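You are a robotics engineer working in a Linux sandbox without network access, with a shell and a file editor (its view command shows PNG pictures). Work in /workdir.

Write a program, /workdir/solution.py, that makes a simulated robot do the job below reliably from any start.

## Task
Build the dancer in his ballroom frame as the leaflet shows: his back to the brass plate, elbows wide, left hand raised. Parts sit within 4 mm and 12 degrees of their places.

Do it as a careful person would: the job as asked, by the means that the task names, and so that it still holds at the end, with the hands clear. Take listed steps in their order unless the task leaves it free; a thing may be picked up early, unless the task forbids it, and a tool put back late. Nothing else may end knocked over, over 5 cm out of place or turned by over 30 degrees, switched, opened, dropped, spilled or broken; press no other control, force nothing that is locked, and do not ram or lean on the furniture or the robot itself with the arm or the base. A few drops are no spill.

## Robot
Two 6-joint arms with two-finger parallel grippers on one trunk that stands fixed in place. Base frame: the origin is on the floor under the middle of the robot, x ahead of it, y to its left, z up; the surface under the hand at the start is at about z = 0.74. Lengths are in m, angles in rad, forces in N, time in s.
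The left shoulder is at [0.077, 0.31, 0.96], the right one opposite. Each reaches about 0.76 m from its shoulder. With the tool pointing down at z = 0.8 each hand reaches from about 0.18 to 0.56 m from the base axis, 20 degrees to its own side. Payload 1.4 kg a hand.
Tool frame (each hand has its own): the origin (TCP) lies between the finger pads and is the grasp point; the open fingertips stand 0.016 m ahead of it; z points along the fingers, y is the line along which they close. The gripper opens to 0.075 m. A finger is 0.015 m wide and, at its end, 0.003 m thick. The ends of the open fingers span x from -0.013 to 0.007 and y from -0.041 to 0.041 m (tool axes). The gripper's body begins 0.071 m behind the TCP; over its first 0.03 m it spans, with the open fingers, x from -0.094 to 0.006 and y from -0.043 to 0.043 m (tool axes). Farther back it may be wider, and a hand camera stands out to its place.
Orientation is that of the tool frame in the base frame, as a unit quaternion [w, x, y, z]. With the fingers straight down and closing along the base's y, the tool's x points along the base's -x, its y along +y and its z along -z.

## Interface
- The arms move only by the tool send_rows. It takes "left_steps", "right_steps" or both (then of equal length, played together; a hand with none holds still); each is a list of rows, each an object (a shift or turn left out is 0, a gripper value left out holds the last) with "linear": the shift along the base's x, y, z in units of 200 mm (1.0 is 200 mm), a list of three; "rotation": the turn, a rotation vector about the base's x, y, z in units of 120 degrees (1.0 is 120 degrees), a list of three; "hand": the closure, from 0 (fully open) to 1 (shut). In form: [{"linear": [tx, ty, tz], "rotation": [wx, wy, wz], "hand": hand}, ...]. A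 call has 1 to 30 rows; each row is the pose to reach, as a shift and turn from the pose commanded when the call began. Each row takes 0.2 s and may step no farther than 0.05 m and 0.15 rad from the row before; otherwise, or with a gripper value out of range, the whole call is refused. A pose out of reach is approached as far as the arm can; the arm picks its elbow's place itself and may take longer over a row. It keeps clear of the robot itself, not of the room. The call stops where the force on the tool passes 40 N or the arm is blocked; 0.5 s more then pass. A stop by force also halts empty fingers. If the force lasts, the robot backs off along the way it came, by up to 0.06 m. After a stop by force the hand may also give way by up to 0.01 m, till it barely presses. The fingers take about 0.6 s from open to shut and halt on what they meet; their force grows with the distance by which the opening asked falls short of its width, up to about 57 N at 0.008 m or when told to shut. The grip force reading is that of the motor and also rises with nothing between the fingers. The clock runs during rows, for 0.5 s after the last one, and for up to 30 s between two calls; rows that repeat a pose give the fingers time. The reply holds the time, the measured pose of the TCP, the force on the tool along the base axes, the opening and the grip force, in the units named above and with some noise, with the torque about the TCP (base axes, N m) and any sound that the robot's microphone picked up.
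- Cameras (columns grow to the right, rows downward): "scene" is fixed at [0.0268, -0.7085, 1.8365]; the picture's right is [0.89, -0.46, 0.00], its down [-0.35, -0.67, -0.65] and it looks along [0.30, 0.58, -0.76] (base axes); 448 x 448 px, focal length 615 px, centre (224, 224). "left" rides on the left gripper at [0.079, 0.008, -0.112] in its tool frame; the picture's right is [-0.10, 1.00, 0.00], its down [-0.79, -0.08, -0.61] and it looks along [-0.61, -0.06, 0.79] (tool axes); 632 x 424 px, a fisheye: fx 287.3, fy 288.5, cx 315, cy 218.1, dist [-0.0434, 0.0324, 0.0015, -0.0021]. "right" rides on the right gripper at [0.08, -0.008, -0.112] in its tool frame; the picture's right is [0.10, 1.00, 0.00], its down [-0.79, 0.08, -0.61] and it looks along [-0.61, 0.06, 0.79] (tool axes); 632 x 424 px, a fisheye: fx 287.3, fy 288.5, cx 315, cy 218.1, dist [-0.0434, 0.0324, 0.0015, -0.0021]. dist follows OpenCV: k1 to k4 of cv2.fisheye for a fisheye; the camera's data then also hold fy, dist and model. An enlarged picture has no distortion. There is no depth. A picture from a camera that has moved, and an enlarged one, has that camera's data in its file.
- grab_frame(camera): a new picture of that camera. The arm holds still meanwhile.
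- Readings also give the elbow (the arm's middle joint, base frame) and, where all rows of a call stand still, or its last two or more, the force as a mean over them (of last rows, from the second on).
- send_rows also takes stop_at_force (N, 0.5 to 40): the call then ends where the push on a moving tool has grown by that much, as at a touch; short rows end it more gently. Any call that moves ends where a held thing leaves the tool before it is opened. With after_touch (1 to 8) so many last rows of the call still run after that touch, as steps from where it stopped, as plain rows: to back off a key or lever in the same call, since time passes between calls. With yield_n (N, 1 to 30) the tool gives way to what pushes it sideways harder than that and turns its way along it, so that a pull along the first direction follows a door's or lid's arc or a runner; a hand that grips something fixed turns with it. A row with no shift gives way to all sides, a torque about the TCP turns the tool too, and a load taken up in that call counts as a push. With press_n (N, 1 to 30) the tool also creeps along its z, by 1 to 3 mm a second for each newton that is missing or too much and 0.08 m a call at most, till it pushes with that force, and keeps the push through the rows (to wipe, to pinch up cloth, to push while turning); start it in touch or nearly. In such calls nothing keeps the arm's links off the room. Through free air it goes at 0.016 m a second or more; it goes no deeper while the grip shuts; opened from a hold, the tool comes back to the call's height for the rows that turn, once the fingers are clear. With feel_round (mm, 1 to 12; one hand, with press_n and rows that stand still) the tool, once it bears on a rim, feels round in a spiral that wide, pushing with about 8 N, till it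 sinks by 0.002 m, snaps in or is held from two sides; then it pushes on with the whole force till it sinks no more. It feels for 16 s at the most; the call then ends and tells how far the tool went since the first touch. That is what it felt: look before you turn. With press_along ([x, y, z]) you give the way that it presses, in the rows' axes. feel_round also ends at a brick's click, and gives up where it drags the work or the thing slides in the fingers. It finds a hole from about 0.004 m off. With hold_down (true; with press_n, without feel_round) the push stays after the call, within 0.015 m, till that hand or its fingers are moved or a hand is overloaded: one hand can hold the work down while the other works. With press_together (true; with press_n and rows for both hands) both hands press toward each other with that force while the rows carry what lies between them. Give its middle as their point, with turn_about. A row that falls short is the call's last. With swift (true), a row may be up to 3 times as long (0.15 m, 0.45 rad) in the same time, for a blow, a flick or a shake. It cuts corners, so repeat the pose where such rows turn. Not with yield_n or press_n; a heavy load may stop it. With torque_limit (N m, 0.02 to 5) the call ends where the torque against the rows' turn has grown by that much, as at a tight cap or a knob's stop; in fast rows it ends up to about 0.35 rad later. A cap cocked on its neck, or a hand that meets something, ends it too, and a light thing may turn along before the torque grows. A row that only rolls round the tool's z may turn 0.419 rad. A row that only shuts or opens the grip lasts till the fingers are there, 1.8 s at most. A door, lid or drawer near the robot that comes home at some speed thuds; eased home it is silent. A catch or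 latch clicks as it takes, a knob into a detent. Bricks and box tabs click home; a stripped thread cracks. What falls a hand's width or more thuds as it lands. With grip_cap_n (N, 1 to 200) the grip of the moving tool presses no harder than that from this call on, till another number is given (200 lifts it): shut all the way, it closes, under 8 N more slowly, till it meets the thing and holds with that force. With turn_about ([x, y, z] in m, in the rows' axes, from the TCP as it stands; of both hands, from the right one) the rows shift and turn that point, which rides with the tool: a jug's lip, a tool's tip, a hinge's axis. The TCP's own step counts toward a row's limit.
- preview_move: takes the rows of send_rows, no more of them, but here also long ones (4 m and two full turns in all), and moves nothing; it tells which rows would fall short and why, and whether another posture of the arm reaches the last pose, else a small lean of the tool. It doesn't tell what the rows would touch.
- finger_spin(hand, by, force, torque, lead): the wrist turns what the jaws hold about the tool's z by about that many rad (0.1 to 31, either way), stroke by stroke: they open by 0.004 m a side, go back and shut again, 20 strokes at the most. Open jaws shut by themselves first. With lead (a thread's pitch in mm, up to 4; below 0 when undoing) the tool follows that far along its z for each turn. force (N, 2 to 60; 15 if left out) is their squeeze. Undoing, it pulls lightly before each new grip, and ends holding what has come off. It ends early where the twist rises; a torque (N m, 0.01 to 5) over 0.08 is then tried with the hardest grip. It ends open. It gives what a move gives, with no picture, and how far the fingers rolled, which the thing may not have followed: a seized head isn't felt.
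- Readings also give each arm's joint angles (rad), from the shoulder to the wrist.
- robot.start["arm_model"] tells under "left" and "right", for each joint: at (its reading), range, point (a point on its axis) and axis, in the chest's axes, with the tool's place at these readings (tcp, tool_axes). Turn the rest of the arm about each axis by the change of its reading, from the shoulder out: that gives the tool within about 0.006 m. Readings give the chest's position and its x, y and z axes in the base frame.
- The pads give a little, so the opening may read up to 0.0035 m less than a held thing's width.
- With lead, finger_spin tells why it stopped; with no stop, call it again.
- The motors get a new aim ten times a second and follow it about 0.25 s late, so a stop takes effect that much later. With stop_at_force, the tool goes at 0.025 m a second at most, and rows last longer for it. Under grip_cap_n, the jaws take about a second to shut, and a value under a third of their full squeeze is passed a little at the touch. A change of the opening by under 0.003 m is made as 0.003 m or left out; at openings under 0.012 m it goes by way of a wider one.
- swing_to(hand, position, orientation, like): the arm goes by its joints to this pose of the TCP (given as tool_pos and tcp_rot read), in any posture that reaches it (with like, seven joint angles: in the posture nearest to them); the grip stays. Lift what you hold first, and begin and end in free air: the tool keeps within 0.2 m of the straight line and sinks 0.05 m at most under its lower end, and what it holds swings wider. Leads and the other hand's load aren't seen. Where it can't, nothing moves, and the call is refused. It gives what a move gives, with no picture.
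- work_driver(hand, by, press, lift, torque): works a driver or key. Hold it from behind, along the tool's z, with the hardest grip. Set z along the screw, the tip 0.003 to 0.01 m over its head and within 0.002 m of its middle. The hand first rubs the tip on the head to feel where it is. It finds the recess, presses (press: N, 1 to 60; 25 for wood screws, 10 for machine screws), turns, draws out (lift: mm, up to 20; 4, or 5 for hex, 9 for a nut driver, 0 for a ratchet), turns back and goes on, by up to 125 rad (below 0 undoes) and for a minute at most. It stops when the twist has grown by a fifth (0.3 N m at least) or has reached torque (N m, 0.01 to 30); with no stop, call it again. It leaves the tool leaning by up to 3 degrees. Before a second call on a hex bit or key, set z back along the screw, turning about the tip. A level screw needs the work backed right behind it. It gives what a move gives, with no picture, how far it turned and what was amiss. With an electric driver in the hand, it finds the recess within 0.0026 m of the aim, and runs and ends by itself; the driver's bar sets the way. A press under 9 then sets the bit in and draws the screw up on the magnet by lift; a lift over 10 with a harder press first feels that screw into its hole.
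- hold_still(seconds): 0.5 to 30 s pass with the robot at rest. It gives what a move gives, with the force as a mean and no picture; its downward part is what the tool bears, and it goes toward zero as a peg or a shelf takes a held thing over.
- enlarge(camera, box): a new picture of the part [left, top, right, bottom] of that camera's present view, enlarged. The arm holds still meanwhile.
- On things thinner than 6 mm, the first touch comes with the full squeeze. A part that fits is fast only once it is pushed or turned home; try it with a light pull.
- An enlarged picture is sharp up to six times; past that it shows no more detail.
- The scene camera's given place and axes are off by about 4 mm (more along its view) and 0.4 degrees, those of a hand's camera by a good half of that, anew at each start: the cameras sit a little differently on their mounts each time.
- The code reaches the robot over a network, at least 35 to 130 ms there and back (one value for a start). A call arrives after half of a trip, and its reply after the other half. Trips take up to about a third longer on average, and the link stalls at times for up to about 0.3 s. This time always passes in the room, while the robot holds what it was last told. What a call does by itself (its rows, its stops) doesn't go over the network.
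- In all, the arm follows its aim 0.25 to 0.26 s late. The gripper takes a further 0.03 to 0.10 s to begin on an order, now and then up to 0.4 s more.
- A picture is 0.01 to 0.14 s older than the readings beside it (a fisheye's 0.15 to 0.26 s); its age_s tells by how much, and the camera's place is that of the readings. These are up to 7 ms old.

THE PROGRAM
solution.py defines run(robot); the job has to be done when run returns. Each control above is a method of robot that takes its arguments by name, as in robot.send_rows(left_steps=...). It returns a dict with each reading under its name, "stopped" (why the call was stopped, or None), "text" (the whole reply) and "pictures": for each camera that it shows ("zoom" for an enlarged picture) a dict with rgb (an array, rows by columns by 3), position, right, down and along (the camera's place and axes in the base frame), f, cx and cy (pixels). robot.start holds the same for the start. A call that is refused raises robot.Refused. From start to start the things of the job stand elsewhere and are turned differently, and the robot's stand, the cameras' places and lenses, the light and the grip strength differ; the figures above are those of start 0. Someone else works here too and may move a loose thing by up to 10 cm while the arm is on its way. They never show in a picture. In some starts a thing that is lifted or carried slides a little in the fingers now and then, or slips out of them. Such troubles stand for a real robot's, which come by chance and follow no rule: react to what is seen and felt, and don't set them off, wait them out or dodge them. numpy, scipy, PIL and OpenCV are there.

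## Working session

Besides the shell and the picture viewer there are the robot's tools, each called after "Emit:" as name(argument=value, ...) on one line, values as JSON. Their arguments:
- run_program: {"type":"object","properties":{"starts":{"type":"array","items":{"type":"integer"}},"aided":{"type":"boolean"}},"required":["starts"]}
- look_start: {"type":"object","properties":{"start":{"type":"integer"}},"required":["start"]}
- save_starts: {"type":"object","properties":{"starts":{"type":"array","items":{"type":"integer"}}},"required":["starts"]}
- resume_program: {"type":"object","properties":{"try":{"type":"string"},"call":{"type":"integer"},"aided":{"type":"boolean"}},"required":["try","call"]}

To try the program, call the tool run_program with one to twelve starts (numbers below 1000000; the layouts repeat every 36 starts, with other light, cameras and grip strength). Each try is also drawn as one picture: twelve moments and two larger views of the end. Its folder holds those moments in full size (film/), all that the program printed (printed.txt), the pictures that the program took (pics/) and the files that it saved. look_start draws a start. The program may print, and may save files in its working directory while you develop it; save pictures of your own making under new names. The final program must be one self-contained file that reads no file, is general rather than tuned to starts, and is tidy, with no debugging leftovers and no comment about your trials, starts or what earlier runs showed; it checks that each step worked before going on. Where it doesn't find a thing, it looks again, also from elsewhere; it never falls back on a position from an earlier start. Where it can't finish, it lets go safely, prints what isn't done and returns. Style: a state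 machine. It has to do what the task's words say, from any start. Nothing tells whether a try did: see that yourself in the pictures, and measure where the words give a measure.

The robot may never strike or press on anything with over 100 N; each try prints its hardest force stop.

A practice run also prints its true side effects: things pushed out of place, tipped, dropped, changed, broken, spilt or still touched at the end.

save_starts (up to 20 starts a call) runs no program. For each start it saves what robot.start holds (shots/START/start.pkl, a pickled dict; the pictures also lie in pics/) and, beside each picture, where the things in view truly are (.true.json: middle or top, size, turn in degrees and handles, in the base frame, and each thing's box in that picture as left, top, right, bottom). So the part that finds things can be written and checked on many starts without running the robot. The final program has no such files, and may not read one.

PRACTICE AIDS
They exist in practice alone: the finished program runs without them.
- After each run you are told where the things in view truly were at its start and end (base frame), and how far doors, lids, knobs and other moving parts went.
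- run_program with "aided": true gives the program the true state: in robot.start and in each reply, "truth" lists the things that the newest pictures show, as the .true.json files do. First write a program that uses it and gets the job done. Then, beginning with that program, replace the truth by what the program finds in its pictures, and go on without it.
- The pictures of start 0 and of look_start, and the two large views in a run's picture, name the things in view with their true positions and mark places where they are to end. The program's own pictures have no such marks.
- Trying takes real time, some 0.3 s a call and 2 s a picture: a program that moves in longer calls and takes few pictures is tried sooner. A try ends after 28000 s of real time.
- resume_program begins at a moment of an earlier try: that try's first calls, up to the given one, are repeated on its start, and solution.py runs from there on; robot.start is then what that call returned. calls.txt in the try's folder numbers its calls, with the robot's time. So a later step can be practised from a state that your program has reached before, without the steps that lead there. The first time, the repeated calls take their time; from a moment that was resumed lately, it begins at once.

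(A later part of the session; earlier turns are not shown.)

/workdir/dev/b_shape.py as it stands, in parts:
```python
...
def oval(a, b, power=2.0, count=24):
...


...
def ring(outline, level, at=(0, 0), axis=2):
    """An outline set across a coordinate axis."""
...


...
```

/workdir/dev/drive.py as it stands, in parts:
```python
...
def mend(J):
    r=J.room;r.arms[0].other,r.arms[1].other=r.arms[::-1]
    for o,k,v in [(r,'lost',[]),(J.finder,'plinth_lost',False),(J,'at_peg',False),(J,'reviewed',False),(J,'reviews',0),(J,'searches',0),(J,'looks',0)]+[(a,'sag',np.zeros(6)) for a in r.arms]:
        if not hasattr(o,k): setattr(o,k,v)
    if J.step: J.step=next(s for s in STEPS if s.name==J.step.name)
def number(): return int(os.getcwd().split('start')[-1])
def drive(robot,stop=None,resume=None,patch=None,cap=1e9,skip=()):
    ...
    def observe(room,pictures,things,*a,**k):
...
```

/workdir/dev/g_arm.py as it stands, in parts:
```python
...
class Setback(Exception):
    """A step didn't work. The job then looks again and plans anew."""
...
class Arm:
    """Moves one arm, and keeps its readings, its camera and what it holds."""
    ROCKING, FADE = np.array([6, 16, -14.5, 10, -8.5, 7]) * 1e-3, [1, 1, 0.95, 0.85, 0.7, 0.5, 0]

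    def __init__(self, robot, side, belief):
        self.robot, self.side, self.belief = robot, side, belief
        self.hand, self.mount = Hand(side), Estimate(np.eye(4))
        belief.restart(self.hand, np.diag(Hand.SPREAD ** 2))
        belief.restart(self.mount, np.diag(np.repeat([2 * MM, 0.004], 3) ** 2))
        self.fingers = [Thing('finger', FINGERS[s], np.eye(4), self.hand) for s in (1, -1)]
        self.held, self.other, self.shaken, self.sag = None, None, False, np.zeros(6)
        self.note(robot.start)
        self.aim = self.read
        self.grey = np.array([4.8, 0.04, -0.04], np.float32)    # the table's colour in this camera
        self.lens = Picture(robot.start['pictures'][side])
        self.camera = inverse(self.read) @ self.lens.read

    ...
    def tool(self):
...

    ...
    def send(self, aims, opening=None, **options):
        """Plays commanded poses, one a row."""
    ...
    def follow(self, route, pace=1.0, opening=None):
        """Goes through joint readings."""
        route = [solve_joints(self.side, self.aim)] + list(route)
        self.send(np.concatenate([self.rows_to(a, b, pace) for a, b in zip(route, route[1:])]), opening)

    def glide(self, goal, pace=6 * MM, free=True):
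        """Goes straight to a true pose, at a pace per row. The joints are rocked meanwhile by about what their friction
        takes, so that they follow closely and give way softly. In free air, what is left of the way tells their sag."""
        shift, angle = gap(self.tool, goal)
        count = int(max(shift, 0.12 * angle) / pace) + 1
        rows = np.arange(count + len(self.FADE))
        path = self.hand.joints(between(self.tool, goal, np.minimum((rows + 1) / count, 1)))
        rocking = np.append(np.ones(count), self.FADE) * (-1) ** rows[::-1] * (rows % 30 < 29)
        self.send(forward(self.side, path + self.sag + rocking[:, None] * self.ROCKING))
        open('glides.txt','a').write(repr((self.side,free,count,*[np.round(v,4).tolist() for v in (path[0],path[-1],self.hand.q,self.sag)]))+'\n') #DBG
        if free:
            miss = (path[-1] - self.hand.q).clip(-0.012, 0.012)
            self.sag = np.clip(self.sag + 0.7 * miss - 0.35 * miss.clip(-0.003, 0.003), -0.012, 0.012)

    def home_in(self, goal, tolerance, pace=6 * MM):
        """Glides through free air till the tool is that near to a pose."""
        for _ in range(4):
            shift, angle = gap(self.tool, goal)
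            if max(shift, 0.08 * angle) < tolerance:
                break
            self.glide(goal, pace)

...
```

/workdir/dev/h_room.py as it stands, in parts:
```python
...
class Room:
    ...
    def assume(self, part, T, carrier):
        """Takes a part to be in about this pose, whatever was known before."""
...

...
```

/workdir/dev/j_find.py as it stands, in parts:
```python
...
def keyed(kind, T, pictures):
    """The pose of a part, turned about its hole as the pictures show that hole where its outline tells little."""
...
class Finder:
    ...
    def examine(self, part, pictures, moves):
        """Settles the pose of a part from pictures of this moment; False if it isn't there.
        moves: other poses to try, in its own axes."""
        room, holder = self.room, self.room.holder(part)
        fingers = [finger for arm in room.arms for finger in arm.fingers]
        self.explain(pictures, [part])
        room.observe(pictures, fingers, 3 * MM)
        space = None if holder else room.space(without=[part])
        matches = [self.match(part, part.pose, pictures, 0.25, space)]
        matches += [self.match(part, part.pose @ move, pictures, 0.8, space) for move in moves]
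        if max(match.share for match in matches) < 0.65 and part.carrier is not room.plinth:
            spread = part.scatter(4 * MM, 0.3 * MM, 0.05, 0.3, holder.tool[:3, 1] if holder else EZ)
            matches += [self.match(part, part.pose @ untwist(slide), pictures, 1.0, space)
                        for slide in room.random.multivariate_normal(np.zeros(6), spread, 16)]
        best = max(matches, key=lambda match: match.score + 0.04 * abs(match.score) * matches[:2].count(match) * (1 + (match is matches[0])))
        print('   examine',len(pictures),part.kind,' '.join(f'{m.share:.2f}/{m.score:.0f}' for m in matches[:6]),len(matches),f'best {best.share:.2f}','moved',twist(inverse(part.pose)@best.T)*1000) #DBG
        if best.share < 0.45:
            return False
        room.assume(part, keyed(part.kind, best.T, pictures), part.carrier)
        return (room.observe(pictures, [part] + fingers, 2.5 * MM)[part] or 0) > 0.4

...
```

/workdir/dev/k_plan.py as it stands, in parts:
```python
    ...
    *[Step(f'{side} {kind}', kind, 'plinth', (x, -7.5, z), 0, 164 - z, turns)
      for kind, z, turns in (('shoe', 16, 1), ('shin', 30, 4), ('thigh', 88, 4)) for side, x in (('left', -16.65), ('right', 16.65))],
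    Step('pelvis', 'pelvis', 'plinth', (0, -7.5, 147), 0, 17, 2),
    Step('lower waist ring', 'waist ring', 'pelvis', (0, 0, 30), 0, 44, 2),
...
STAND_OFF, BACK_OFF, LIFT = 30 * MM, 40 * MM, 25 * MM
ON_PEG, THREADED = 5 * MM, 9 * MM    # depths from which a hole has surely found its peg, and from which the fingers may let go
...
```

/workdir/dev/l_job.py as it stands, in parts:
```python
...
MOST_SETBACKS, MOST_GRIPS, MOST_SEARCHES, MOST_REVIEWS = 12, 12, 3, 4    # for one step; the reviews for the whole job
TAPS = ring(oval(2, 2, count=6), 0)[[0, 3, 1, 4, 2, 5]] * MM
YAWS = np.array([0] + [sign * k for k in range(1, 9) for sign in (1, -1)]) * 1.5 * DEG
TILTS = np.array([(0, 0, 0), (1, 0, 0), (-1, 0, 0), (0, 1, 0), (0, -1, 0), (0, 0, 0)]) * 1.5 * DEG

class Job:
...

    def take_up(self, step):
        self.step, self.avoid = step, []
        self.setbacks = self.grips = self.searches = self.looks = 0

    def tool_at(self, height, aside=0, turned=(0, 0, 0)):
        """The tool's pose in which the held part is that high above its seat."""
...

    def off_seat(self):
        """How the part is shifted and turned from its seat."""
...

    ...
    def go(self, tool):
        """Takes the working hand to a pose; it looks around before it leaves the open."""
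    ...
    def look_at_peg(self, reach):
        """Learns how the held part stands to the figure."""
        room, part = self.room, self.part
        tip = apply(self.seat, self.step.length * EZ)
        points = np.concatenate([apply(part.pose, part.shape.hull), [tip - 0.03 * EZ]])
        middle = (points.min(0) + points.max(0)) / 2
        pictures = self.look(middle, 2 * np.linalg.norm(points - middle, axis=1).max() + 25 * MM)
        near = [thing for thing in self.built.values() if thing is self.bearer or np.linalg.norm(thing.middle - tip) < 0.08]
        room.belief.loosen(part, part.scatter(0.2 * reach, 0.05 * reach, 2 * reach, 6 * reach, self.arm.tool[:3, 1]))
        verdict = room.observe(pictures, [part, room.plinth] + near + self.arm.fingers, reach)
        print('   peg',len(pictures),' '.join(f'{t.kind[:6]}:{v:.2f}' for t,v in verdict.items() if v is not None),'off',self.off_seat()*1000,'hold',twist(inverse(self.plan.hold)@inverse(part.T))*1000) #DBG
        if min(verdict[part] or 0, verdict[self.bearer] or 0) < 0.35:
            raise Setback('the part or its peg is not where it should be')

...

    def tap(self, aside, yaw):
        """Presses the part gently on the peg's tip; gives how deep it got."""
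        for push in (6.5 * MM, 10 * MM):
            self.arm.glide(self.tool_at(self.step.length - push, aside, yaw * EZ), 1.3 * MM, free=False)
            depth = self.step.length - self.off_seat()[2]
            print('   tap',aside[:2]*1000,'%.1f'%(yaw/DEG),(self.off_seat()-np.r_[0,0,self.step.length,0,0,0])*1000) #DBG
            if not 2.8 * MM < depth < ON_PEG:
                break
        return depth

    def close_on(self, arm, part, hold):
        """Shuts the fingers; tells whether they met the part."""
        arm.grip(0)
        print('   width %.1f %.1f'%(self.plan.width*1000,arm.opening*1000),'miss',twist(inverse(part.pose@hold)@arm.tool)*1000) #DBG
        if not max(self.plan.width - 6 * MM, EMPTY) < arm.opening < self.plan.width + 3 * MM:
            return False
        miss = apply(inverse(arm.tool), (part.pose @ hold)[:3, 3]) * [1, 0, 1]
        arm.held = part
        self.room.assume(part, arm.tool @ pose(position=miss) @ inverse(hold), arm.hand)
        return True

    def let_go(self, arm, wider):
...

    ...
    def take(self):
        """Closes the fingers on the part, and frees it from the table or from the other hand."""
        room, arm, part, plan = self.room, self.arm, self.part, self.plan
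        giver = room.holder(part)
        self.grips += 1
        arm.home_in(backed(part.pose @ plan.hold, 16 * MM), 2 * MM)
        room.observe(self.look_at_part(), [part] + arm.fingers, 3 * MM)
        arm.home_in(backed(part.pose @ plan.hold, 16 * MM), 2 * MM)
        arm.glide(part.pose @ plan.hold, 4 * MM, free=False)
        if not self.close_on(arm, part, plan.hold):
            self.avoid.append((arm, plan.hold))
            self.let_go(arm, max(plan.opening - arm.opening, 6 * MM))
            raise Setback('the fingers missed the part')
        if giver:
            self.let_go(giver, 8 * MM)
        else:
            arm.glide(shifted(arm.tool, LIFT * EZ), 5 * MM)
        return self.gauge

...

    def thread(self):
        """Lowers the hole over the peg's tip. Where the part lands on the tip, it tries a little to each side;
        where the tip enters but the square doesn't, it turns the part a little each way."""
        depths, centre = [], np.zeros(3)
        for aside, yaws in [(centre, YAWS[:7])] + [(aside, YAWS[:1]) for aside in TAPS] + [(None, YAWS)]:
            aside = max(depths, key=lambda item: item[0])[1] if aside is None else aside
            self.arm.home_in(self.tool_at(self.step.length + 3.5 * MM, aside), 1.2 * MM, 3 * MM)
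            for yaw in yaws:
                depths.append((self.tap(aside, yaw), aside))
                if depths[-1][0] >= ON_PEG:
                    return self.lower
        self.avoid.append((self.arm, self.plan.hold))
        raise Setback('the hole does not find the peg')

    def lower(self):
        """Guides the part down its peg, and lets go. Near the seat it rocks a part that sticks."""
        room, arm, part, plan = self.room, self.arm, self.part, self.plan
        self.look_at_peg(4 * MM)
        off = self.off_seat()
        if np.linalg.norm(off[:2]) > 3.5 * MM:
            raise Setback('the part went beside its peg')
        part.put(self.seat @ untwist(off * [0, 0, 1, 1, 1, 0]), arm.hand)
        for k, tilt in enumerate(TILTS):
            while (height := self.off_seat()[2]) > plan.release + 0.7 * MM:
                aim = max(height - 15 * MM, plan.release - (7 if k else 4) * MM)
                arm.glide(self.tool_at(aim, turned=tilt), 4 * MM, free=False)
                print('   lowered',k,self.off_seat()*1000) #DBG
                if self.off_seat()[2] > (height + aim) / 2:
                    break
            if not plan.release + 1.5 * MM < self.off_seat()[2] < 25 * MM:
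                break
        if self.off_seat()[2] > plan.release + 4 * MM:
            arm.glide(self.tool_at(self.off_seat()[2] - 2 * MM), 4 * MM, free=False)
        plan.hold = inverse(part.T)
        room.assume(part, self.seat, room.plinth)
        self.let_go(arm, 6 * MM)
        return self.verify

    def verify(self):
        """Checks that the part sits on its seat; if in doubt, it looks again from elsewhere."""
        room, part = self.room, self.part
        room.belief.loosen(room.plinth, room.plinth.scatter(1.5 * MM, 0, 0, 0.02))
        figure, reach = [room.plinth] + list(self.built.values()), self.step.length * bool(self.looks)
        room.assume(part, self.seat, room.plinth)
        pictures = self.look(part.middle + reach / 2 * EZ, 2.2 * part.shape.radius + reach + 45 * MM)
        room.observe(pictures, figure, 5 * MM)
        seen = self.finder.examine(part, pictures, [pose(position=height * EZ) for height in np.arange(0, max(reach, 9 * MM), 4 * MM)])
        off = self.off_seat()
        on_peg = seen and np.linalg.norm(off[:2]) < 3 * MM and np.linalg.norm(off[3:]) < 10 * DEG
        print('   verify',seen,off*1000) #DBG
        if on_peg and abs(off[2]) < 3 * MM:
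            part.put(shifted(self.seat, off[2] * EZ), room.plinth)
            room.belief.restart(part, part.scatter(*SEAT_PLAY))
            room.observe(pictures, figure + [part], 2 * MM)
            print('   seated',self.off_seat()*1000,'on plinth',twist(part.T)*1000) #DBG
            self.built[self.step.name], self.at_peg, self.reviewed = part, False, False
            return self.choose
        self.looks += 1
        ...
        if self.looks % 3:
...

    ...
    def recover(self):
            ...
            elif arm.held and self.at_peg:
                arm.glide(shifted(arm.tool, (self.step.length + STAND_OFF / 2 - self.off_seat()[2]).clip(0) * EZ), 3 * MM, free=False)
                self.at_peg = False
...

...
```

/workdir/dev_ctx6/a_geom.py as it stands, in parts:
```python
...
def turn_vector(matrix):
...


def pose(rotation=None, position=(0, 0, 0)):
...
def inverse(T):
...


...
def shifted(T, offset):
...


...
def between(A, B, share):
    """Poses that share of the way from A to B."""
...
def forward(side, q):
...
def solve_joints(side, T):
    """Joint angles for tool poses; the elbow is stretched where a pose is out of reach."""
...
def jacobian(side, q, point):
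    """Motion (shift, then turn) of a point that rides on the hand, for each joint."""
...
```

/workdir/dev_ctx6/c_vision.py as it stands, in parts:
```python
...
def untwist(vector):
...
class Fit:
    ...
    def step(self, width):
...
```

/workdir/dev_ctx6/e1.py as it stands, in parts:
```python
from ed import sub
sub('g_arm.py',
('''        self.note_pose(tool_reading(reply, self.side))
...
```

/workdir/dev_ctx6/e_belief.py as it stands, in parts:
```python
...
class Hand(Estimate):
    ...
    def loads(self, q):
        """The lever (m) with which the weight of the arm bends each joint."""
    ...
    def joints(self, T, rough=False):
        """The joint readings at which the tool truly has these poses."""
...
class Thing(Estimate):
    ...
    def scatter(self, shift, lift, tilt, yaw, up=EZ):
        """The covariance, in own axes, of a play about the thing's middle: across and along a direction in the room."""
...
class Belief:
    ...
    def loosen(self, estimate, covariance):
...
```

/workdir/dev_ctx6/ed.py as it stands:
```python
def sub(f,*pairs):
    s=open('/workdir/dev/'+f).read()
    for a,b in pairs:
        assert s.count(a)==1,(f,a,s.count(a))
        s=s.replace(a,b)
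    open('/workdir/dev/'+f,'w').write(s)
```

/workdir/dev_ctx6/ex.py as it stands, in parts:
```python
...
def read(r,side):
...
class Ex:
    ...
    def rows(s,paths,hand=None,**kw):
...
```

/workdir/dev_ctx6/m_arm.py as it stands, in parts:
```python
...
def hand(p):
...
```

```bash
cd /workdir/dev; python - <<'E'
from ed import sub
sub('g_arm.py',
("""    ROCKING, FADE = np.array([6, 16, -14.5, 10, -8.5, 7]) * 1e-3, [1, 1, 0.95, 0.85, 0.7, 0.5, 0]
""","""    ROCKING, FADE = np.array([11, 78, -28, 18, -16, 13]) * 1e-3, [1, *np.linspace(1, 0.3, 10), 0]
"""),
("None, None, False, np.zeros(6)","None, None, False, np.zeros(3)"),
("""        route = [solve_joints(self.side, self.aim)] + list(route)
""","""        route = [solve_joints(self.side, self.aim)] + list(route)
        self.sag *= 0.3
"""),
("""        path = self.hand.joints(between(self.tool, goal, np.minimum((rows + 1) / count, 1)))
        rocking = np.append(np.ones(count), self.FADE) * (-1) ** rows[::-1] * (rows % 30 < 29)
        self.send(forward(self.side, path + self.sag + rocking[:, None] * self.ROCKING))
        open('glides.txt','a').write(repr((self.side,free,count,*[np.round(v,4).tolist() for v in (path[0],path[-1],self.hand.q,self.sag)]))+'\\n') #DBG
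        if free:
            miss = (path[-1] - self.hand.q).clip(-0.012, 0.012)
            self.sag = np.clip(self.sag + 0.7 * miss - 0.35 * miss.clip(-0.003, 0.003), -0.012, 0.012)
""","""        path = self.hand.joints(shifted(between(self.tool, goal, np.minimum((rows + 1) / count, 1)), self.sag))
        rocking = np.append(np.ones(count), self.FADE) * (-1) ** rows[::-1] * (rows % 30 < 29)
        sizes = self.ROCKING * [1, max(self.hand.loads(path[-1])[1], 0.24), 1, 1, 1, 1]
        self.send(forward(self.side, path + rocking[:, None] * sizes))
        open('glides.txt','a').write(repr((self.side,free,count,*[np.round(v,4).tolist() for v in (path[-1],self.tool[:3,3]-goal[:3,3],turn_vector(self.tool[:3,:3]@goal[:3,:3].T),self.sag)]))+'\\n') #DBG
        if free:
            self.sag += 0.4 * (goal - self.tool)[:3, 3].clip(-2 * MM, 2 * MM)
"""))
sub('j_find.py',
("        room.assume(part, keyed(part.kind, best.T, pictures), part.carrier)\n",
 "        room.assume(part, best.T if part.carrier is room.plinth else keyed(part.kind, best.T, pictures), part.carrier)\n"))
sub('drive.py',("[(a,'sag',np.zeros(6)) for a in r.arms]:\n        if not hasattr(o,k): setattr(o,k,v)","[]:\n        if not hasattr(o,k): setattr(o,k,v)\n    for a in r.arms: a.sag=np.zeros(3)"))
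E
ls ../runs/026_start2/ck; tail -5 ../runs/026_start2/calls.txt; grep -n "ALIGN\|CARRY" ../runs/026_start2/log.txt
cat > /workdir/solution.py <<'E'
import os
os.environ['OMP_NUM_THREADS']=os.environ['OPENBLAS_NUM_THREADS']='1'
import sys;sys.path.insert(0,'/workdir/dev')
import drive
def run(robot):
    drive.drive(robot,cap=600,resume=('/workdir/runs/026_start2/ck/0358_align.pkl',358))
E
```

```text
0286_align.pkl
0316_verify.pkl
0319_approach.pkl
0319_choose.pkl
0347_carry.pkl
0347_decide.pkl
0358_align.pkl
0430_recover.pkl
426 798.8 s send_rows
427 805.4 s send_rows
428 808.8 s send_rows
429 815.3 s send_rows
430 819.1 s send_rows
1:[286 t=0 real=0 cpu=1 mem=94] ALIGN left shin 
44:[347 t=572 real=242 cpu=10 mem=221] CARRY right shin right seat c0.3 w20 rel2
46:[358 t=591 real=290 cpu=11 mem=221] ALIGN right shin 
```

Emit:
resume_program(try="runs/026_start2", call=358)

```text
start 2: the program ran to its end; ended at 883 s after 122 calls; force stops 0; side effects: none; picture: runs/028_start2/film.png
truly, at the start (base frame, m): figure plinth middle [0.409, 0.163, 0.822], turned -91.0 degrees; toy shoe middle [0.278, 0.34, 0.752], turned -20.0 degrees; toy shoe middle [0.322, 0.012, 0.755], turned 178.0 degrees; pelvis block middle [0.53, 0.365, 0.785], turned 162.0 degrees; chest block middle [0.558, -0.025, 0.795], turned 99.0 degrees; waist ring middle [0.32, 0.44, 0.753], turned -90.0 degrees; waist ring middle [0.269, -0.147, 0.75], turned -48.0 degrees; left scapula middle [0.423, 0.383, 0.754], turned -93.0 degrees; right scapula middle [0.504, 0.037, 0.759], turned 65.0 degrees; upper arm middle [0.428, 0.314, 0.749], turned -167.0 degrees; upper arm middle [0.388, -0.027, 0.757], turned -90.0 degrees; raised forearm middle [0.397, 0.574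, 0.769], turned 14.0 degrees; level forearm middle [0.474, -0.213, 0.749], turned -107.0 degrees; raised hand middle [0.505, 0.43, 0.766], turned 167.0 degrees; level hand middle [0.373, -0.209, 0.751], turned -99.0 degrees; neck ring middle [0.344, 0.593, 0.745], turned -69.0 degrees
truly, at the end (base frame, m): figure plinth middle [0.41, 0.162, 0.822], turned -91.0 degrees; toy shoe middle [0.415, 0.179, 0.765], turned -92.0 degrees; toy shoe middle [0.415, 0.146, 0.765], turned -91.0 degrees; pelvis block middle [0.53, 0.365, 0.785], turned 162.0 degrees; chest block middle [0.558, -0.025, 0.795], turned 99.0 degrees; waist ring middle [0.32, 0.44, 0.753], turned -90.0 degrees; waist ring middle [0.269, -0.147, 0.75], turned -48.0 degrees; left scapula middle [0.423, 0.383, 0.754], turned -93.0 degrees; right scapula middle [0.504, 0.037, 0.759], turned 65.0 degrees; upper arm middle [0.428, 0.314, 0.749], turned -167.0 degrees; upper arm middle [0.388, -0.027, 0.757], turned -90.0 degrees; raised forearm middle [0.397, 0.574, 0.769], turned 14.0 degrees; level forearm middle [0.474, -0.213, 0.749], turned -107.0 degrees; raised hand middle [0.505, 0.43, 0.766], turned 167.0 degrees; level hand middle [0.373, -0.209, 0.751], turned -99.0 degrees; toy head middle [0.391, -0.139, 0.769], turned 93.0 degrees
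```

```bash
cd /workdir/runs/028_start2; cat log.txt | cut -c1-190; cut -c1-200 glides.txt | head -30
```

```text
[358 t=0 real=0 cpu=1 mem=93] ALIGN right shin 
   glided [  1.3   0.6 140.8   1.1  -2.9   0.5]
   peg 2 shin:0.89 plinth:0.87 finger:0.92 finger:0.90 off [  2.1  -0.5 141.    2.   -4.4   8.3] hold [ 0.1  0.  -0.1  4.1 -7.8  7.6]
   glided [ -0.    0.9 138.1  -1.1  -0.1  -3.2]
   peg 2 shin:0.87 plinth:0.85 finger:0.93 finger:0.92 off [ -0.7   1.  138.2  -0.4   0.6   3. ] hold [ 0.1  0.1 -0.1  8.5 -7.8 10.6]
   glided [ -0.2  -0.1 135.8   1.3   1.1  -2.8]
   peg 2 shin:0.86 plinth:0.87 finger:0.92 finger:0.95 off [ -0.5   0.4 136.    3.   -0.2  -2.5] hold [-0.1  0.   0.  10.3 -8.  11.8]
[370 t=606 real=37 cpu=1 mem=159] THREAD right shin 
   tap [0. 0.] 0.0 [-0.8 -0.8 -1.3 -0.6  5.3 -2.6]
   tap [0. 0.] 1.5 [ 0.3 -2.5 -0.8 -7.4  1.9 25. ]
   tap [0. 0.] -1.5 [ -1.5  -1.7  -0.7 -11.9   5.3 -28. ]
   tap [0. 0.] 3.0 [ -1.2  -3.2  -0.7 -12.    8.3  53.3]
   tap [0. 0.] -3.0 [ -2.4  -1.2  -1.   -9.6   9.  -55.1]
   tap [0. 0.] 4.5 [-0.5 -2.1 -0.8 -9.2  3.8 79.4]
   tap [0. 0.] -4.5 [ -2.   -1.8  -1.   -9.1  14.3 -82. ]
   tap [2. 0.] 0.0 [ -0.3  -3.6  -1.  -14.4   6.7   2.5]
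   tap [-2.  0.] 0.0 [-3.4 -1.9 -1.3 -7.6  1.2 -0.5]
   tap [1.  1.7] 0.0 [ 0.3  2.1 -4.9  3.3  0.7 -6.3]
   tap [1.  1.7] 0.0 [ 0.5  1.5 -9.4  5.3  1.  -2. ]
[388 t=681 real=208 cpu=1 mem=159] LOWER right shin 
   peg 2 shin:0.85 plinth:0.88 finger:0.89 finger:0.94 off [  0.1  -0.  124.9  20.8  -3.4   0.2] hold [ -0.1   0.   -0.3  10.5 -21.9  15.5]
   lowered 0 [ -0.5   0.4 110.4   4.8  -0.3  -5. ]
   lowered 0 [ 0.1  0.4 96.6  1.1  0.8 -1.5]
   lowered 0 [-0.6  0.6 87.8  0.7  2.8 -4.4]
   lowered 0 [-0.   0.4 77.5 -0.   0.4 -3.1]
   lowered 0 [-0.   0.2 65.   2.3  1.9 -2.4]
   lowered 0 [-0.4  1.  55.6  0.3 -2.4 -5. ]
   lowered 0 [-0.1  0.9 44.3  0.3 -2.3 -5.1]
   lowered 0 [-0.9  1.5 32.1  3.2  1.4 -5.7]
   lowered 0 [ 0.4  0.8 19.4  4.7 -0.7 -6.1]
   lowered 0 [-0.   0.9  5.8  4.7 -0.8 -6.1]
   lowered 0 [-0.   0.7  0.2  2.6 -0.8 -4.4]
[404 t=729 real=307 cpu=2 mem=164] VERIFY right shin 
   examine 2 shin 0.81/73 0.81/75 0.81/76 0.72/66 4 best 0.81 moved [ 0.4  0.4  0.4 -0.1 -5.   7. ]
   verify True [ 0.5  0.6  0.6 -0.  -4.7  8.6]
   seated [ 0.2 -0.1  0.4 -0.5 -3.8  0. ] on plinth [   16.5    -7.7    30.4    -3.4    -2.6 -1570.8]
[407 t=730 real=311 cpu=3 mem=171] CHOOSE right shin 
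[407 t=730 real=317 cpu=9 mem=181] APPROACH left thigh left seat c0.1 w27 rel2
   examine 2 thigh 0.84/97 0.84/96 0.39/26 3 best 0.84 moved [ 2.  -0.3  0.5 -1.4  1.9 -4.7]
[419 t=766 real=374 cpu=17 mem=181] TAKE left thigh 
   width 26.5 25.1 miss [ 0.   0.8 -0.4 -5.2  2.3  2.2]
[426 t=781 real=396 cpu=17 mem=182] GAUGE left thigh 
   examine 2 thigh 0.89/82 0.88/83 0.55/46 3 best 0.89 moved [  1.5   0.9   0.2  28.4 -19.5   7.7]
   examine 2 thigh 0.83/70 0.82/67 0.53/42 3 best 0.83 moved [-0.  -0.3 -0.  -7.2 -3.9 -5. ]
[434 t=787 real=414 cpu=18 mem=191] DECIDE left thigh 
[434 t=787 real=414 cpu=18 mem=191] CARRY left thigh left seat c0.1 w26 rel2
   peg 2 thigh:0.80 plinth:0.87 finger:0.75 finger:0.80 off [ -3.5   0.9 103.8  -2.3   5.5  -0.9] hold [-0.1 -0.  -1.1  0.6  6.7 -5.4]
[444 t=808 real=457 cpu=20 mem=196] ALIGN left thigh 
   glided [ 1.8 -0.5 84.4 -4.4 -7.6  0.3]
   peg 2 thigh:0.76 plinth:0.84 finger:0.75 finger:0.78 off [ 2.   0.3 84.3 -1.1 -3.5 -1.3] hold [-0.3  0.  -0.7  1.1 13.4 -5.7]
   glided [ 0.5 -0.5 79.3 -2.  -5.6  3.1]
   peg 2 thigh:0.77 plinth:0.87 finger:0.73 finger:0.77 off [ 0.9  0.  79.6 -6.1 -6.9 -0.3] hold [ 0.1  0.  -0.6  0.5 10.8 -9.2]
[452 t=819 real=478 cpu=20 mem=196] THREAD left thigh 
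   tap [0. 0.] 0.0 [ 0.2 -0.1 -6.2 -4.3 -3.1 -0. ]
[453 t=824 real=487 cpu=20 mem=196] LOWER left thigh 
   peg 2 thigh:0.80 plinth:0.82 finger:0.79 finger:0.78 off [ 0.2  0.4 70.  -1.1  1.  -1.9] hold [  0.2   0.   -0.3   0.3  16.6 -10.3]
   lowered 0 [ 0.2  0.5 57.5  1.2  1.4 -1.5]
   lowered 0 [ 0.2  1.2 45.3  6.7 -2.4 -2.2]
   lowered 0 [ 0.1  1.2 34.8  5.3  1.6  2. ]
   lowered 0 [ 0.2  1.5 26.5  8.   0.8  3. ]
   lowered 0 [-0.   1.5 17.8 11.3  1.8  4.2]
   lowered 0 [ 0.3  1.6  8.1 10.8  0.2  3.9]
   lowered 0 [ 0.   1.4  4.  10.3 -1.4  3.7]
   lowered 1 [-0.6  1.6  1.7 32.   8.7  1.2]
[466 t=861 real=567 cpu=20 mem=196] VERIFY left thigh 
   examine 2 thigh 0.75/80 0.75/80 0.75/79 0.76/81 4 best 0.75 moved [ 0.5 -0.2  2.  -0.  -4.6  5.9]
   verify True [ 0.5 -0.2  2.   1.3 -4.1  8.8]
   seated [ 0.1  0.   1.7  1.2 -4.2  1.8] on plinth [  -16.6    -7.6    89.7    -2.3    -4.2 -1569. ]
[469 t=862 real=571 cpu=21 mem=196] CHOOSE left thigh 
[469 t=862 real=573 cpu=22 mem=196] APPROACH right thigh right seat c0.2 w27 rel2
   examine 2 thigh 0.61/52 0.69/65 0.31/2 3 best 0.69 moved [ -0.7   1.3  -1.6  -2.9  -3.4 117.1]
    hole facing 0.93 scale 6430 sure 0.79 yaw 20.2
    hole facing 0.93 scale 6435 sure 0.79 yaw 0.0
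[480 t=883 real=603 cpu=24 mem=201] DECIDE right thigh 
[480 t=883 real=603 cpu=24 mem=201] END
('right', True, 5, [0.8971, 0.4159, 0.1434, -0.0939, 0.1319, -0.0525], [-0.0012, -0.0005, -0.0022], [-0.001, 0.0029, 0.0005], [0.0, 0.0, 0.0])
('right', True, 1, [0.8968, 0.422, 0.1548, -0.1127, 0.125, -0.0494], [0.0, -0.001, 0.0006], [0.0011, 0.0, -0.0032], [0.0005, 0.0002, 0.0008])
('right', True, 1, [0.9007, 0.4227, 0.1549, -0.1139, 0.1168, -0.0435], [0.0001, 0.0002, -0.0017], [-0.0014, -0.001, -0.0028], [0.0005, 0.0006, 0.0005])
('right', True, 1, [0.9018, 0.4222, 0.1532, -0.1124, 0.1128, -0.0416], [-0.0004, -0.0012, -0.001], [-0.0065, 0.0011, -0.0024], [0.0004, 0.0005, 0.0012])
('right', True, 1, [0.9023, 0.424, 0.1484, -0.1092, 0.1126, -0.0415], [0.0002, -0.0006, -0.0012], [-0.0054, 0.0014, -0.0041], [0.0006, 0.001, 0.0016])
('right', True, 1, [0.903, 0.4244, 0.1454, -0.1063, 0.1122, -0.0412], [-0.0003, -0.0002, -0.0003], [-0.0069, 0.0022, -0.0023], [0.0005, 0.0013, 0.0021])
('right', False, 8, [0.9033, 0.4384, 0.1662, -0.1409, 0.1121, -0.0412], [0.0006, 0.0007, 0.0052], [0.0005, -0.0054, -0.0026], [0.0006, 0.0013, 0.0022])
('right', False, 5, [0.896, 0.4406, 0.1622, -0.1371, 0.1414, -0.0581], [-0.0003, 0.0022, 0.0057], [0.0074, -0.002, -0.0012], [0.0006, 0.0013, 0.0022])
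('right', False, 5, [0.9112, 0.4383, 0.1657, -0.1409, 0.0829, -0.0244], [0.0013, 0.0011, 0.0058], [0.0117, -0.0058, -0.0018], [0.0006, 0.0013, 0.0022])
('right', False, 8, [0.8889, 0.4437, 0.1564, -0.1316, 0.1706, -0.0752], [0.0009, 0.0026, 0.0058], [0.0119, -0.0084, 0.0009], [0.0006, 0.0013, 0.0022])
('right', False, 10, [0.919, 0.4387, 0.1643, -0.14, 0.0538, -0.0077], [0.002, 0.0007, 0.0055], [0.009, -0.0096, -0.0027], [0.0006, 0.0013, 0.0022])
('right', False, 13, [0.8819, 0.4473, 0.1497, -0.1252, 0.1997, -0.0923], [0.0004, 0.0017, 0.0057], [0.0092, -0.0037, 0.0009], [0.0006, 0.0013, 0.0022])
('right', False, 15, [0.9268, 0.4395, 0.1622, -0.1383, 0.0248, 0.009], [0.0014, 0.0014, 0.0055], [0.0081, -0.0148, -0.0035], [0.0006, 0.0013, 0.0022])
('right', True, 4, [0.9079, 0.4251, 0.1407, -0.1001, 0.1096, -0.0396], [-0.0004, 0.0009, -0.0004], [-0.0049, 0.0049, 0.0001], [0.0006, 0.0013, 0.0022])
('right', False, 8, [0.9074, 0.4375, 0.1639, -0.1356, 0.11, -0.0399], [0.0021, 0.0029, 0.0054], [0.0142, -0.0072, 0.0025], [0.0008, 0.001, 0.0024])
('right', True, 2, [0.8998, 0.4334, 0.1276, -0.0948, 0.1167, -0.0438], [-0.0007, 0.0004, -0.0015], [-0.0062, 0.0023, 0.0002], [0.0008, 0.001, 0.0024])
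('right', True, 1, [0.8991, 0.4331, 0.1255, -0.0922, 0.1174, -0.0442], [-0.0001, -0.001, -0.0001], [-0.0058, 0.0024, -0.0037], [0.0011, 0.0008, 0.0029])
('right', False, 8, [0.9, 0.447, 0.1468, -0.1274, 0.1167, -0.0438], [0.0014, 0.0015, 0.0052], [0.0075, -0.0015, -0.0005], [0.0011, 0.0012, 0.003])
('right', True, 3, [0.9028, 0.423, 0.1399, -0.0965, 0.1142, -0.0423], [0.0009, -0.0005, 0.0], [-0.0065, -0.0003, -0.0051], [0.0011, 0.0012, 0.003])
('right', False, 8, [0.9041, 0.4357, 0.1635, -0.1328, 0.1132, -0.0417], [0.0007, -0.0003, 0.0016], [-0.0033, -0.0006, -0.0063], [0.0007, 0.0014, 0.003])
('right', False, 4, [0.9042, 0.4406, 0.171, -0.1453, 0.1131, -0.0417], [0.0005, 0.0005, 0.0006], [-0.0053, -0.0008, -0.002], [0.0007, 0.0014, 0.003])
('right', False, 4, [0.9023, 0.4577, 0.2201, -0.227, 0.1157, -0.0365], [0.0005, -0.0002, 0.0005], [-0.0047, 0.0004, -0.005], [0.0007, 0.0014, 0.003])
('right', False, 4, [0.903, 0.4832, 0.2449, -0.2771, 0.1151, -0.0363], [-0.0001, -0.0003, 0.0012], [-0.0011, -0.0008, -0.0015], [0.0007, 0.0014, 0.003])
('right', False, 4, [0.9036, 0.5096, 0.2661, -0.3246, 0.1146, -0.0361], [0.0004, -0.0006, 0.0062], [-0.0008, -0.0027, -0.0044], [0.0007, 0.0014, 0.003])
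('right', False, 4, [0.904, 0.5276, 0.278, -0.3544, 0.1142, -0.0359], [-0.0, -0.0004, 0.0047], [0.0, -0.0004, -0.0031], [0.0007, 0.0014, 0.003])
('right', False, 4, [0.9045, 0.5496, 0.2907, -0.389, 0.1139, -0.0358], [-0.0, -0.0001, 0.0025], [-0.0024, -0.0018, -0.0024], [0.0007, 0.0014, 0.003])
('right', False, 4, [0.905, 0.5777, 0.3042, -0.4305, 0.1134, -0.0356], [0.0005, -0.001, 0.0056], [-0.0002, 0.0024, -0.005], [0.0007, 0.0014, 0.003])
('right', False, 4, [0.9053, 0.5998, 0.3127, -0.4611, 0.1131, -0.0354], [0.0002, -0.0009, 0.0037], [-0.0002, 0.0024, -0.005], [0.0007, 0.0014, 0.003])
('right', False, 4, [0.9058, 0.6275, 0.3214, -0.4974, 0.1127, -0.0353], [0.0008, -0.0013, 0.0028], [-0.0033, -0.0013, -0.0057], [0.0007, 0.0014, 0.003])
('right', False, 4, [0.9062, 0.6587, 0.3287, -0.5359, 0.1123, -0.0351], [-0.0004, -0.0006, 0.0022], [-0.0047, 0.0009, -0.0061], [0.0007, 0.0014, 0.003])
```

```bash
cd /workdir/runs; for d in 020_*; do echo $d $(grep -o "mem=[0-9]*" $d/log.txt | sed -n '2p;$p'); done; free -m; cat ../dev/c_vision.py | sed -n 1,150p
```

```text
020_start0 mem=347 mem=347
020_start2 mem=372 mem=372
020_start4 mem=408 mem=408
020_start5 mem=360 mem=360
020_start7 mem=345 mem=345
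020_start8 mem=363 mem=363
               total        used        free      shared  buff/cache   available
Mem:            3984         303        3733          13         142        3681
Swap:              0           0           0
from b_shape import *


# ---------------------------------------------------------------- pictures

def hidden(points, eye, things):
    """Which points the things (shape and pose) cover from the eye."""
    rays = unit(points - eye)
    covered = np.zeros(len(points), bool)
    for shape, T in things:
        to_middle = apply(T, shape.middle) - eye
        test = ~covered & (to_middle @ to_middle - (rays @ to_middle).clip(0) ** 2 < shape.radius ** 2)
        if test.any():
            back = inverse(T)
            covered[test] = shape.hides(apply(back, points[test]), apply(back, eye))
    return covered


class Picture:
    """One camera picture. Its chain of nodes gives the camera's pose in the room."""

    def __init__(self, data, chain=None):
        self.rgb = np.ascontiguousarray(data['rgb'])
        self.size = np.array(self.rgb.shape[1::-1])
        self.focal = np.array([data['f'], data.get('fy', data['f'])])
        self.centre = np.array([data['cx'], data['cy']]) - 0.5
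        self.fisheye = np.array(data['dist']) if data.get('model') == 'fisheye' else None
        axes = np.array([data['right'], data['down'], data['along']]).T
        self.read = pose(Rotation.from_matrix(axes).as_matrix(), data['position'])
        self.chain = chain or [Node(self.read)]
        self.blockers, self.grey = [], np.zeros(3, np.float32)
        self.open = self.bare = None
        self.axis = self.rays(self.size / 2)
        self.cone = np.arccos(self.rays(self.size * np.array([[0, 0], [0, 1], [1, 0], [1, 1]])) @ self.axis).max()

    @property
    def pose(self):
        return chained(self.chain)

    def freeze(self, anchor):
        """Keeps the camera and the hands where they are now, as seen from a node, whatever the robot does next."""
        back = inverse(anchor.pose)
        self.chain = anchor.chain + [Node(back @ self.pose), self.chain[-1]]
        self.blockers = [(shape, anchor.chain + [Node(back @ chained(chain))]) for shape, chain in self.blockers]
        return self

    def stretch(self, angle):
        k, sq = self.fisheye, angle ** 2
        return 1 + sq * (k[0] + sq * (k[1] + sq * (k[2] + sq * k[3])))

    def pixels(self, points):
        """Pixels of points given in the camera's axes."""
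        flat, depth = points[..., :2], points[..., 2:]
        if self.fisheye is None:
            return flat / np.maximum(depth, 1e-4) * self.focal + self.centre
        radius = np.linalg.norm(flat, axis=-1, keepdims=True) + 1e-9
        angle = np.minimum(np.arctan2(radius, depth), 1.5)
        return flat / radius * angle * self.stretch(angle) * self.focal + self.centre

    def rays(self, pixels):
        """Directions of pixels in the camera's axes."""
        flat = (pixels - self.centre) / self.focal
        radius = np.linalg.norm(flat, axis=-1, keepdims=True) + 1e-9
        angle = np.arctan(radius) if self.fisheye is None else radius / self.stretch(radius / self.stretch(radius))
        return np.concatenate([flat / radius * np.sin(angle), np.cos(angle)], -1)

    def project(self, points):
        return self.pixels(apply(inverse(self.pose), points))

    def contains(self, pixels, border=2):
        inside = ((pixels > border) & (pixels < self.size - 1 - border)).all(-1)
        if self.fisheye is not None:
            inside &= np.linalg.norm(pixels - self.centre, axis=-1) < 300
        return inside

    def may_show(self, shape, T):
        middle = apply(inverse(self.pose) @ T, shape.middle)
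        distance = np.linalg.norm(middle)
        return distance < shape.radius or np.arccos(middle @ self.axis / distance) < self.cone + np.arcsin(shape.radius / distance)

    def scale(self, points):
        """Pixels per metre at points given in the camera's axes."""
        return self.focal[0] / (points[..., 2].clip(0.02) if self.fisheye is None else np.linalg.norm(points, axis=-1))

    @functools.lru_cache(maxsize=6)
    def levels(self):
        """Log brightness and two log colour ratios, in full size and halved up to four times."""
        logs = np.log(cv2.GaussianBlur(self.rgb.astype(np.float32), (0, 0), 0.7) + 10)
        levels = [cv2.transform(logs, np.array([[1 / 3, 1 / 3, 1 / 3], [1, -1, 0], [0, -1, 1]], np.float32))]
        for _ in range(4):
            levels.append(cv2.pyrDown(levels[-1]))
        return levels

    def sample(self, pixels, level=0):
        places = (pixels.reshape(pixels.shape[0], -1, 2) / 2 ** level).astype(np.float32)
        values = cv2.remap(self.levels()[level], places, None, cv2.INTER_LINEAR, borderMode=cv2.BORDER_REPLICATE)
        return values.reshape(pixels.shape[:-1] + (3,)) - self.grey

    def hidden(self, points, things=(), but=None):
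        """Which points are covered by the things or by the hands, but for the one shape that ends in this node."""
        hands = [(shape, chained(chain)) for shape, chain in self.blockers if chain[-1] is not but]
        return hidden(points, self.pose[:3, 3], list(things) + hands)

    def explain(self, things, height):
        """Notes which pixels are left open by the hands and by the things, and gives where they meet a level."""
        camera = self.pose
        column, row = np.meshgrid(*[np.arange(1.5, n, 4) for n in self.size])
        rays = self.rays(np.stack([column, row], -1)) @ camera[:3, :3].T
        points = camera[:3, 3] + rays * ((height - camera[2, 3]) / rays[..., 2:].clip(max=-0.05))
        covered = self.hidden(points.reshape(-1, 3), things).reshape(row.shape)
        self.open = ndimage.binary_erosion((rays[..., 2] < -0.05) & ~covered, border_value=1)
        return points

    def open_at(self, pixels):
        column, row = np.moveaxis((pixels.clip(0, self.size - 5) / 4).astype(int), -1, 0)
        return self.contains(pixels) & self.open[row, column]


# Each paint against the table's grey: log brightness and the two log colour ratios, then how widely they scatter.
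PAINTS = np.array([[-0.1, 0, 0.04, 0.45, 0.09, 0.09], [-0.8, 0, 0.01, 0.5, 0.1, 0.1], [0.55, 0, 0, 0.4, 0.09, 0.09],
                   [0.1, 0.2, -0.31, 0.6, 0.09, 0.12], [-0.15, 0.9, -0.08, 0.6, 0.25, 0.15], [-0.27, -0.34, -0.04, 0.4, 0.13, 0.12],
                   [-0.28, 0.3, -0.13, 0.45, 0.11, 0.1], [0, 0, 0, 1.5, 0.2, 0.25], [0.1, 0.2, -0.7, 0.6, 0.15, 0.25],
                   [0.5, 0.03, -0.05, 0.28, 0.1, 0.1], [0.1, -0.22, 0.22, 0.6, 0.15, 0.15]], np.float32)


def looks_like(values, colours, leeway=(1, 1, 1)):
    """How well sampled values match the paints, from 0 to 1."""
    paint = PAINTS[colours]
    away = ((values - paint[..., :3]) / (paint[..., 3:] * np.float32(leeway))) ** 2
    return 1 / (1 + (away.sum(-1) / 2) ** 2)


# ---------------------------------------------------------------- fitting shapes to pictures

class Node:
    """A pose. With a spread (m and rad, own axes, or a covariance) a fit may move it from where it is expected."""

    def __init__(self, T, spread=None):
        self.T = T.copy()
        self.expect(spread)

    def expect(self, spread, T=None):
        self.prior = (self.T if T is None else T).copy()
        self.weight = None
        if spread is not None:
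            spread = np.asarray(spread, float)
            self.weight = np.linalg.inv(spread) if spread.ndim == 2 else np.diag(np.repeat(spread, 6 // len(spread)) ** -2.)
        return self

    def offset(self):
```

```bash
cd /workdir/dev; python - <<'E'
from ed import sub
s=open('g_arm.py').read()
a=s.index("    def glide(");b=s.index("    def home_in(")
s=s[:a]+'''    def rock(self, goal, pace, fade, lean=0):
        """Goes straight to a true pose, at a pace per row. The joints are rocked meanwhile by about what their friction
        takes, so that they follow closely and give way softly. lean: what is added to the joints' aims."""
        shift, angle = gap(self.tool, goal)
        count = int(max(shift, 0.12 * angle) / pace) + 1
        rows = np.arange(count + len(fade))
        path = self.hand.joints(shifted(between(self.tool, goal, np.minimum((rows + 1) / count, 1)), self.sag))
        rocking = np.append(np.ones(count), fade) * (-1) ** rows[::-1] * (rows % 30 < 29)
        sizes = self.ROCKING * [1, max(self.hand.loads(path[-1])[1], 0.24), 1, 1, 1, 1]
        self.send(forward(self.side, path + lean + rocking[:, None] * sizes))
        open('glides.txt','a').write(repr((self.side,len(fade),count,*[np.round(v,4).tolist() for v in (self.hand.q,solve_joints(self.side,self.aim)-self.hand.q,self.tool[:3,3]-goal[:3,3],turn_vector(self.tool[:3,:3]@goal[:3,:3].T),self.sag,self.robot.last[self.side+'_ft_force'],self.robot.last[self.side+'_ft_torque'])]))+'\\n') #DBG

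    def glide(self, goal, pace=6 * MM, free=True):
        """Goes straight to a true pose. In free air, what is left of the way tells how the arm sags."""
        self.rock(goal, pace, [1, *np.linspace(1, 0.3, 10), 0])
        if free:
            self.sag += 0.4 * (goal - self.tool)[:3, 3].clip(-2 * MM, 2 * MM)

    def press_down(self, goal, force, farthest):
        """Goes to a true pose while the held part presses straight down with a force; unless something stops it,
        that takes it 5 mm to the farthest distance lower."""
        levers = jacobian(self.side, self.hand.q, self.held.pose[:3, 3])[2]
        give = levers / self.STIFFNESS
        self.rock(goal, 1.5 * MM, [1, 1, 1, 0.6, 0], -give * np.clip(force, *np.array([5 * MM, farthest]) / (levers @ give)))

'''+s[b:]
open('g_arm.py','w').write(s)
sub('g_arm.py',("    ROCKING, FADE = np.array([11, 78, -28, 18, -16, 13]) * 1e-3, [1, *np.linspace(1, 0.3, 10), 0]\n",
"    ROCKING, STIFFNESS = np.array([11, 78, -28, 18, -16, 13]) * 1e-3, np.array([80, 80, 80, 10, 10, 10])    # rad, N m / rad\n"))
s=open('l_job.py').read()
a=s.index("    def tap(");b=s.index("    def close_on(")
s=s[:a]+'''    def feel(self, aside, yaw):
        """Presses the part gently on the peg's tip; gives how deep it got."""
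        for force in (1, 2):
            self.arm.press_down(self.tool_at(self.step.length - 2 * MM, aside, yaw * EZ), force, (6 + 4 * force) * MM)
            print('   feel',aside[:2]*1000,'%.1f'%(yaw/DEG),force,(self.off_seat()-np.r_[0,0,self.step.length,0,0,0])*1000) #DBG
            if not 3.3 * MM < self.depth < ON_PEG:
                break
        return self.depth

    def threaded(self):
        """Whether the hole has found the peg; where it feels so, a look has to bear that out."""
        if self.depth >= ON_PEG:
            self.look_at_peg(4 * MM)
        return self.depth >= ON_PEG - 0.5 * MM

'''+s[b:]
a=s.index("    def thread(self)");b=s.index("    def verify(")
s=s[:a]+'''    def thread(self):
        """Lowers the hole over the peg's tip. Where the part lands on the tip, it feels around for the hole;
        where the tip enters but the square doesn't, it turns the part a little each way."""
        arm, length = self.arm, self.step.length
        for radius, turns in ((2 * MM, 3), (3.2 * MM, 8), (1.5 * MM, 8)):
            arm.home_in(self.tool_at(length + 3.5 * MM), 1.2 * MM, 3 * MM)
            arm.glide(self.tool_at(length - 6.5 * MM), 1.5 * MM, free=False)
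            print('   tap',(self.off_seat()-np.r_[0,0,self.step.length,0,0,0])*1000) #DBG
            if self.threaded():
                return self.lower
            places, depths = np.append([np.zeros(3)], ring(oval(radius, radius, count=9 if radius > 2 * MM else 6), 0), 0), []
            for aside in places:
                depths.append(self.feel(aside, 0))
                if depths[-1] > min(min(depths) + 1.4 * MM, 3 * MM):
                    break
            for yaw in np.outer((1, -1), np.arange(1, turns + 1)).ravel() * 1.5 * DEG:
                if self.threaded():
                    return self.lower
                self.feel(places[np.argmax(depths)], yaw)
            if self.threaded():
                return self.lower
            arm.glide(self.tool_at(length + 3.5 * MM), 3 * MM)
            self.look_at_peg(4 * MM)
        self.avoid.append((arm, self.plan.hold))
        raise Setback('the hole does not find the peg')

    def lower(self):
        """Guides the part down its peg, and lets go. Where the part sticks, it is pressed and rocked."""
        room, arm, part, plan = self.room, self.arm, self.part, self.plan
        off = self.off_seat()
        if np.linalg.norm(off[:2]) > 3.5 * MM:
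            raise Setback('the part went beside its peg')
        part.put(self.seat @ untwist(off * [0, 0, 1, 1, 1, 0]), arm.hand)
        for tilt in TILTS:
            while (height := self.off_seat()[2]) > plan.release + 1 * MM:
                aim = max(height - 18 * MM, plan.release - 4 * MM)
                arm.glide(self.tool_at(aim), 4 * MM, free=False)
                print('   lowered',self.off_seat()*1000) #DBG
                if self.off_seat()[2] > (height + max(aim, 0)) / 2:
                    break
            if (height := self.off_seat()[2]) < plan.release + 1.5 * MM:
                break
            arm.press_down(self.tool_at(height, turned=tilt), 2.5, height - plan.release + 8 * MM)
            print('   pressed',self.off_seat()*1000) #DBG
        arm.glide(self.tool_at(max(self.off_seat()[2] - 1 * MM, 0)), 4 * MM, free=False)
        plan.hold = inverse(part.T)
        room.assume(part, self.seat, room.plinth)
        self.let_go(arm, 6 * MM)
        return self.verify

'''+s[b:]
open('l_job.py','w').write(s)
sub('l_job.py',
("""TAPS = ring(oval(2, 2, count=6), 0)[[0, 3, 1, 4, 2, 5]] * MM
YAWS = np.array([0] + [sign * k for k in range(1, 9) for sign in (1, -1)]) * 1.5 * DEG
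""",""),
("""    def take_up(self, step):""","""    @property
    def depth(self):
        \"\"\"How far the mouth of the hole is below the tip of the peg.\"\"\"
        return self.step.length - self.off_seat()[2]

    def take_up(self, step):"""),
("""        verdict = room.observe(pictures, [part, room.plinth] + near""","""        room.belief.loosen(room.plinth, room.plinth.scatter(0.1 * reach, 0, 0, reach))
        verdict = room.observe(pictures, [part, room.plinth] + near"""),
("(self.step.length + STAND_OFF / 2 - self.off_seat()[2]).clip(0)","max(self.depth + STAND_OFF / 2, 0)"),
("""            raise Setback('the fingers missed the part')
        return self.lower
""","""            raise Setback('the fingers missed the part')
        self.look_at_peg(4 * MM)
        return self.lower
"""))
sub('k_plan.py',("(('shoe', 16, 1), ('shin', 30, 4), ('thigh', 88, 4))","(('shoe', 17, 1), ('shin', 30.5, 4), ('thigh', 89.3, 4))"),
("(0, -7.5, 147), 0, 17, 2)","(0, -7.5, 148), 0, 16, 2)"))
E
cat > /workdir/solution.py <<'E'
import os
os.environ['OMP_NUM_THREADS']=os.environ['OPENBLAS_NUM_THREADS']='1'
import sys;sys.path.insert(0,'/workdir/dev')
import drive
def run(robot):
    n=drive.number()
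    drive.drive(robot,cap=2700,skip=('shoe','shin','thigh') if n in (4,7,9,10) else ())
E
python -c "import drive"
```

```text
(no output)
```

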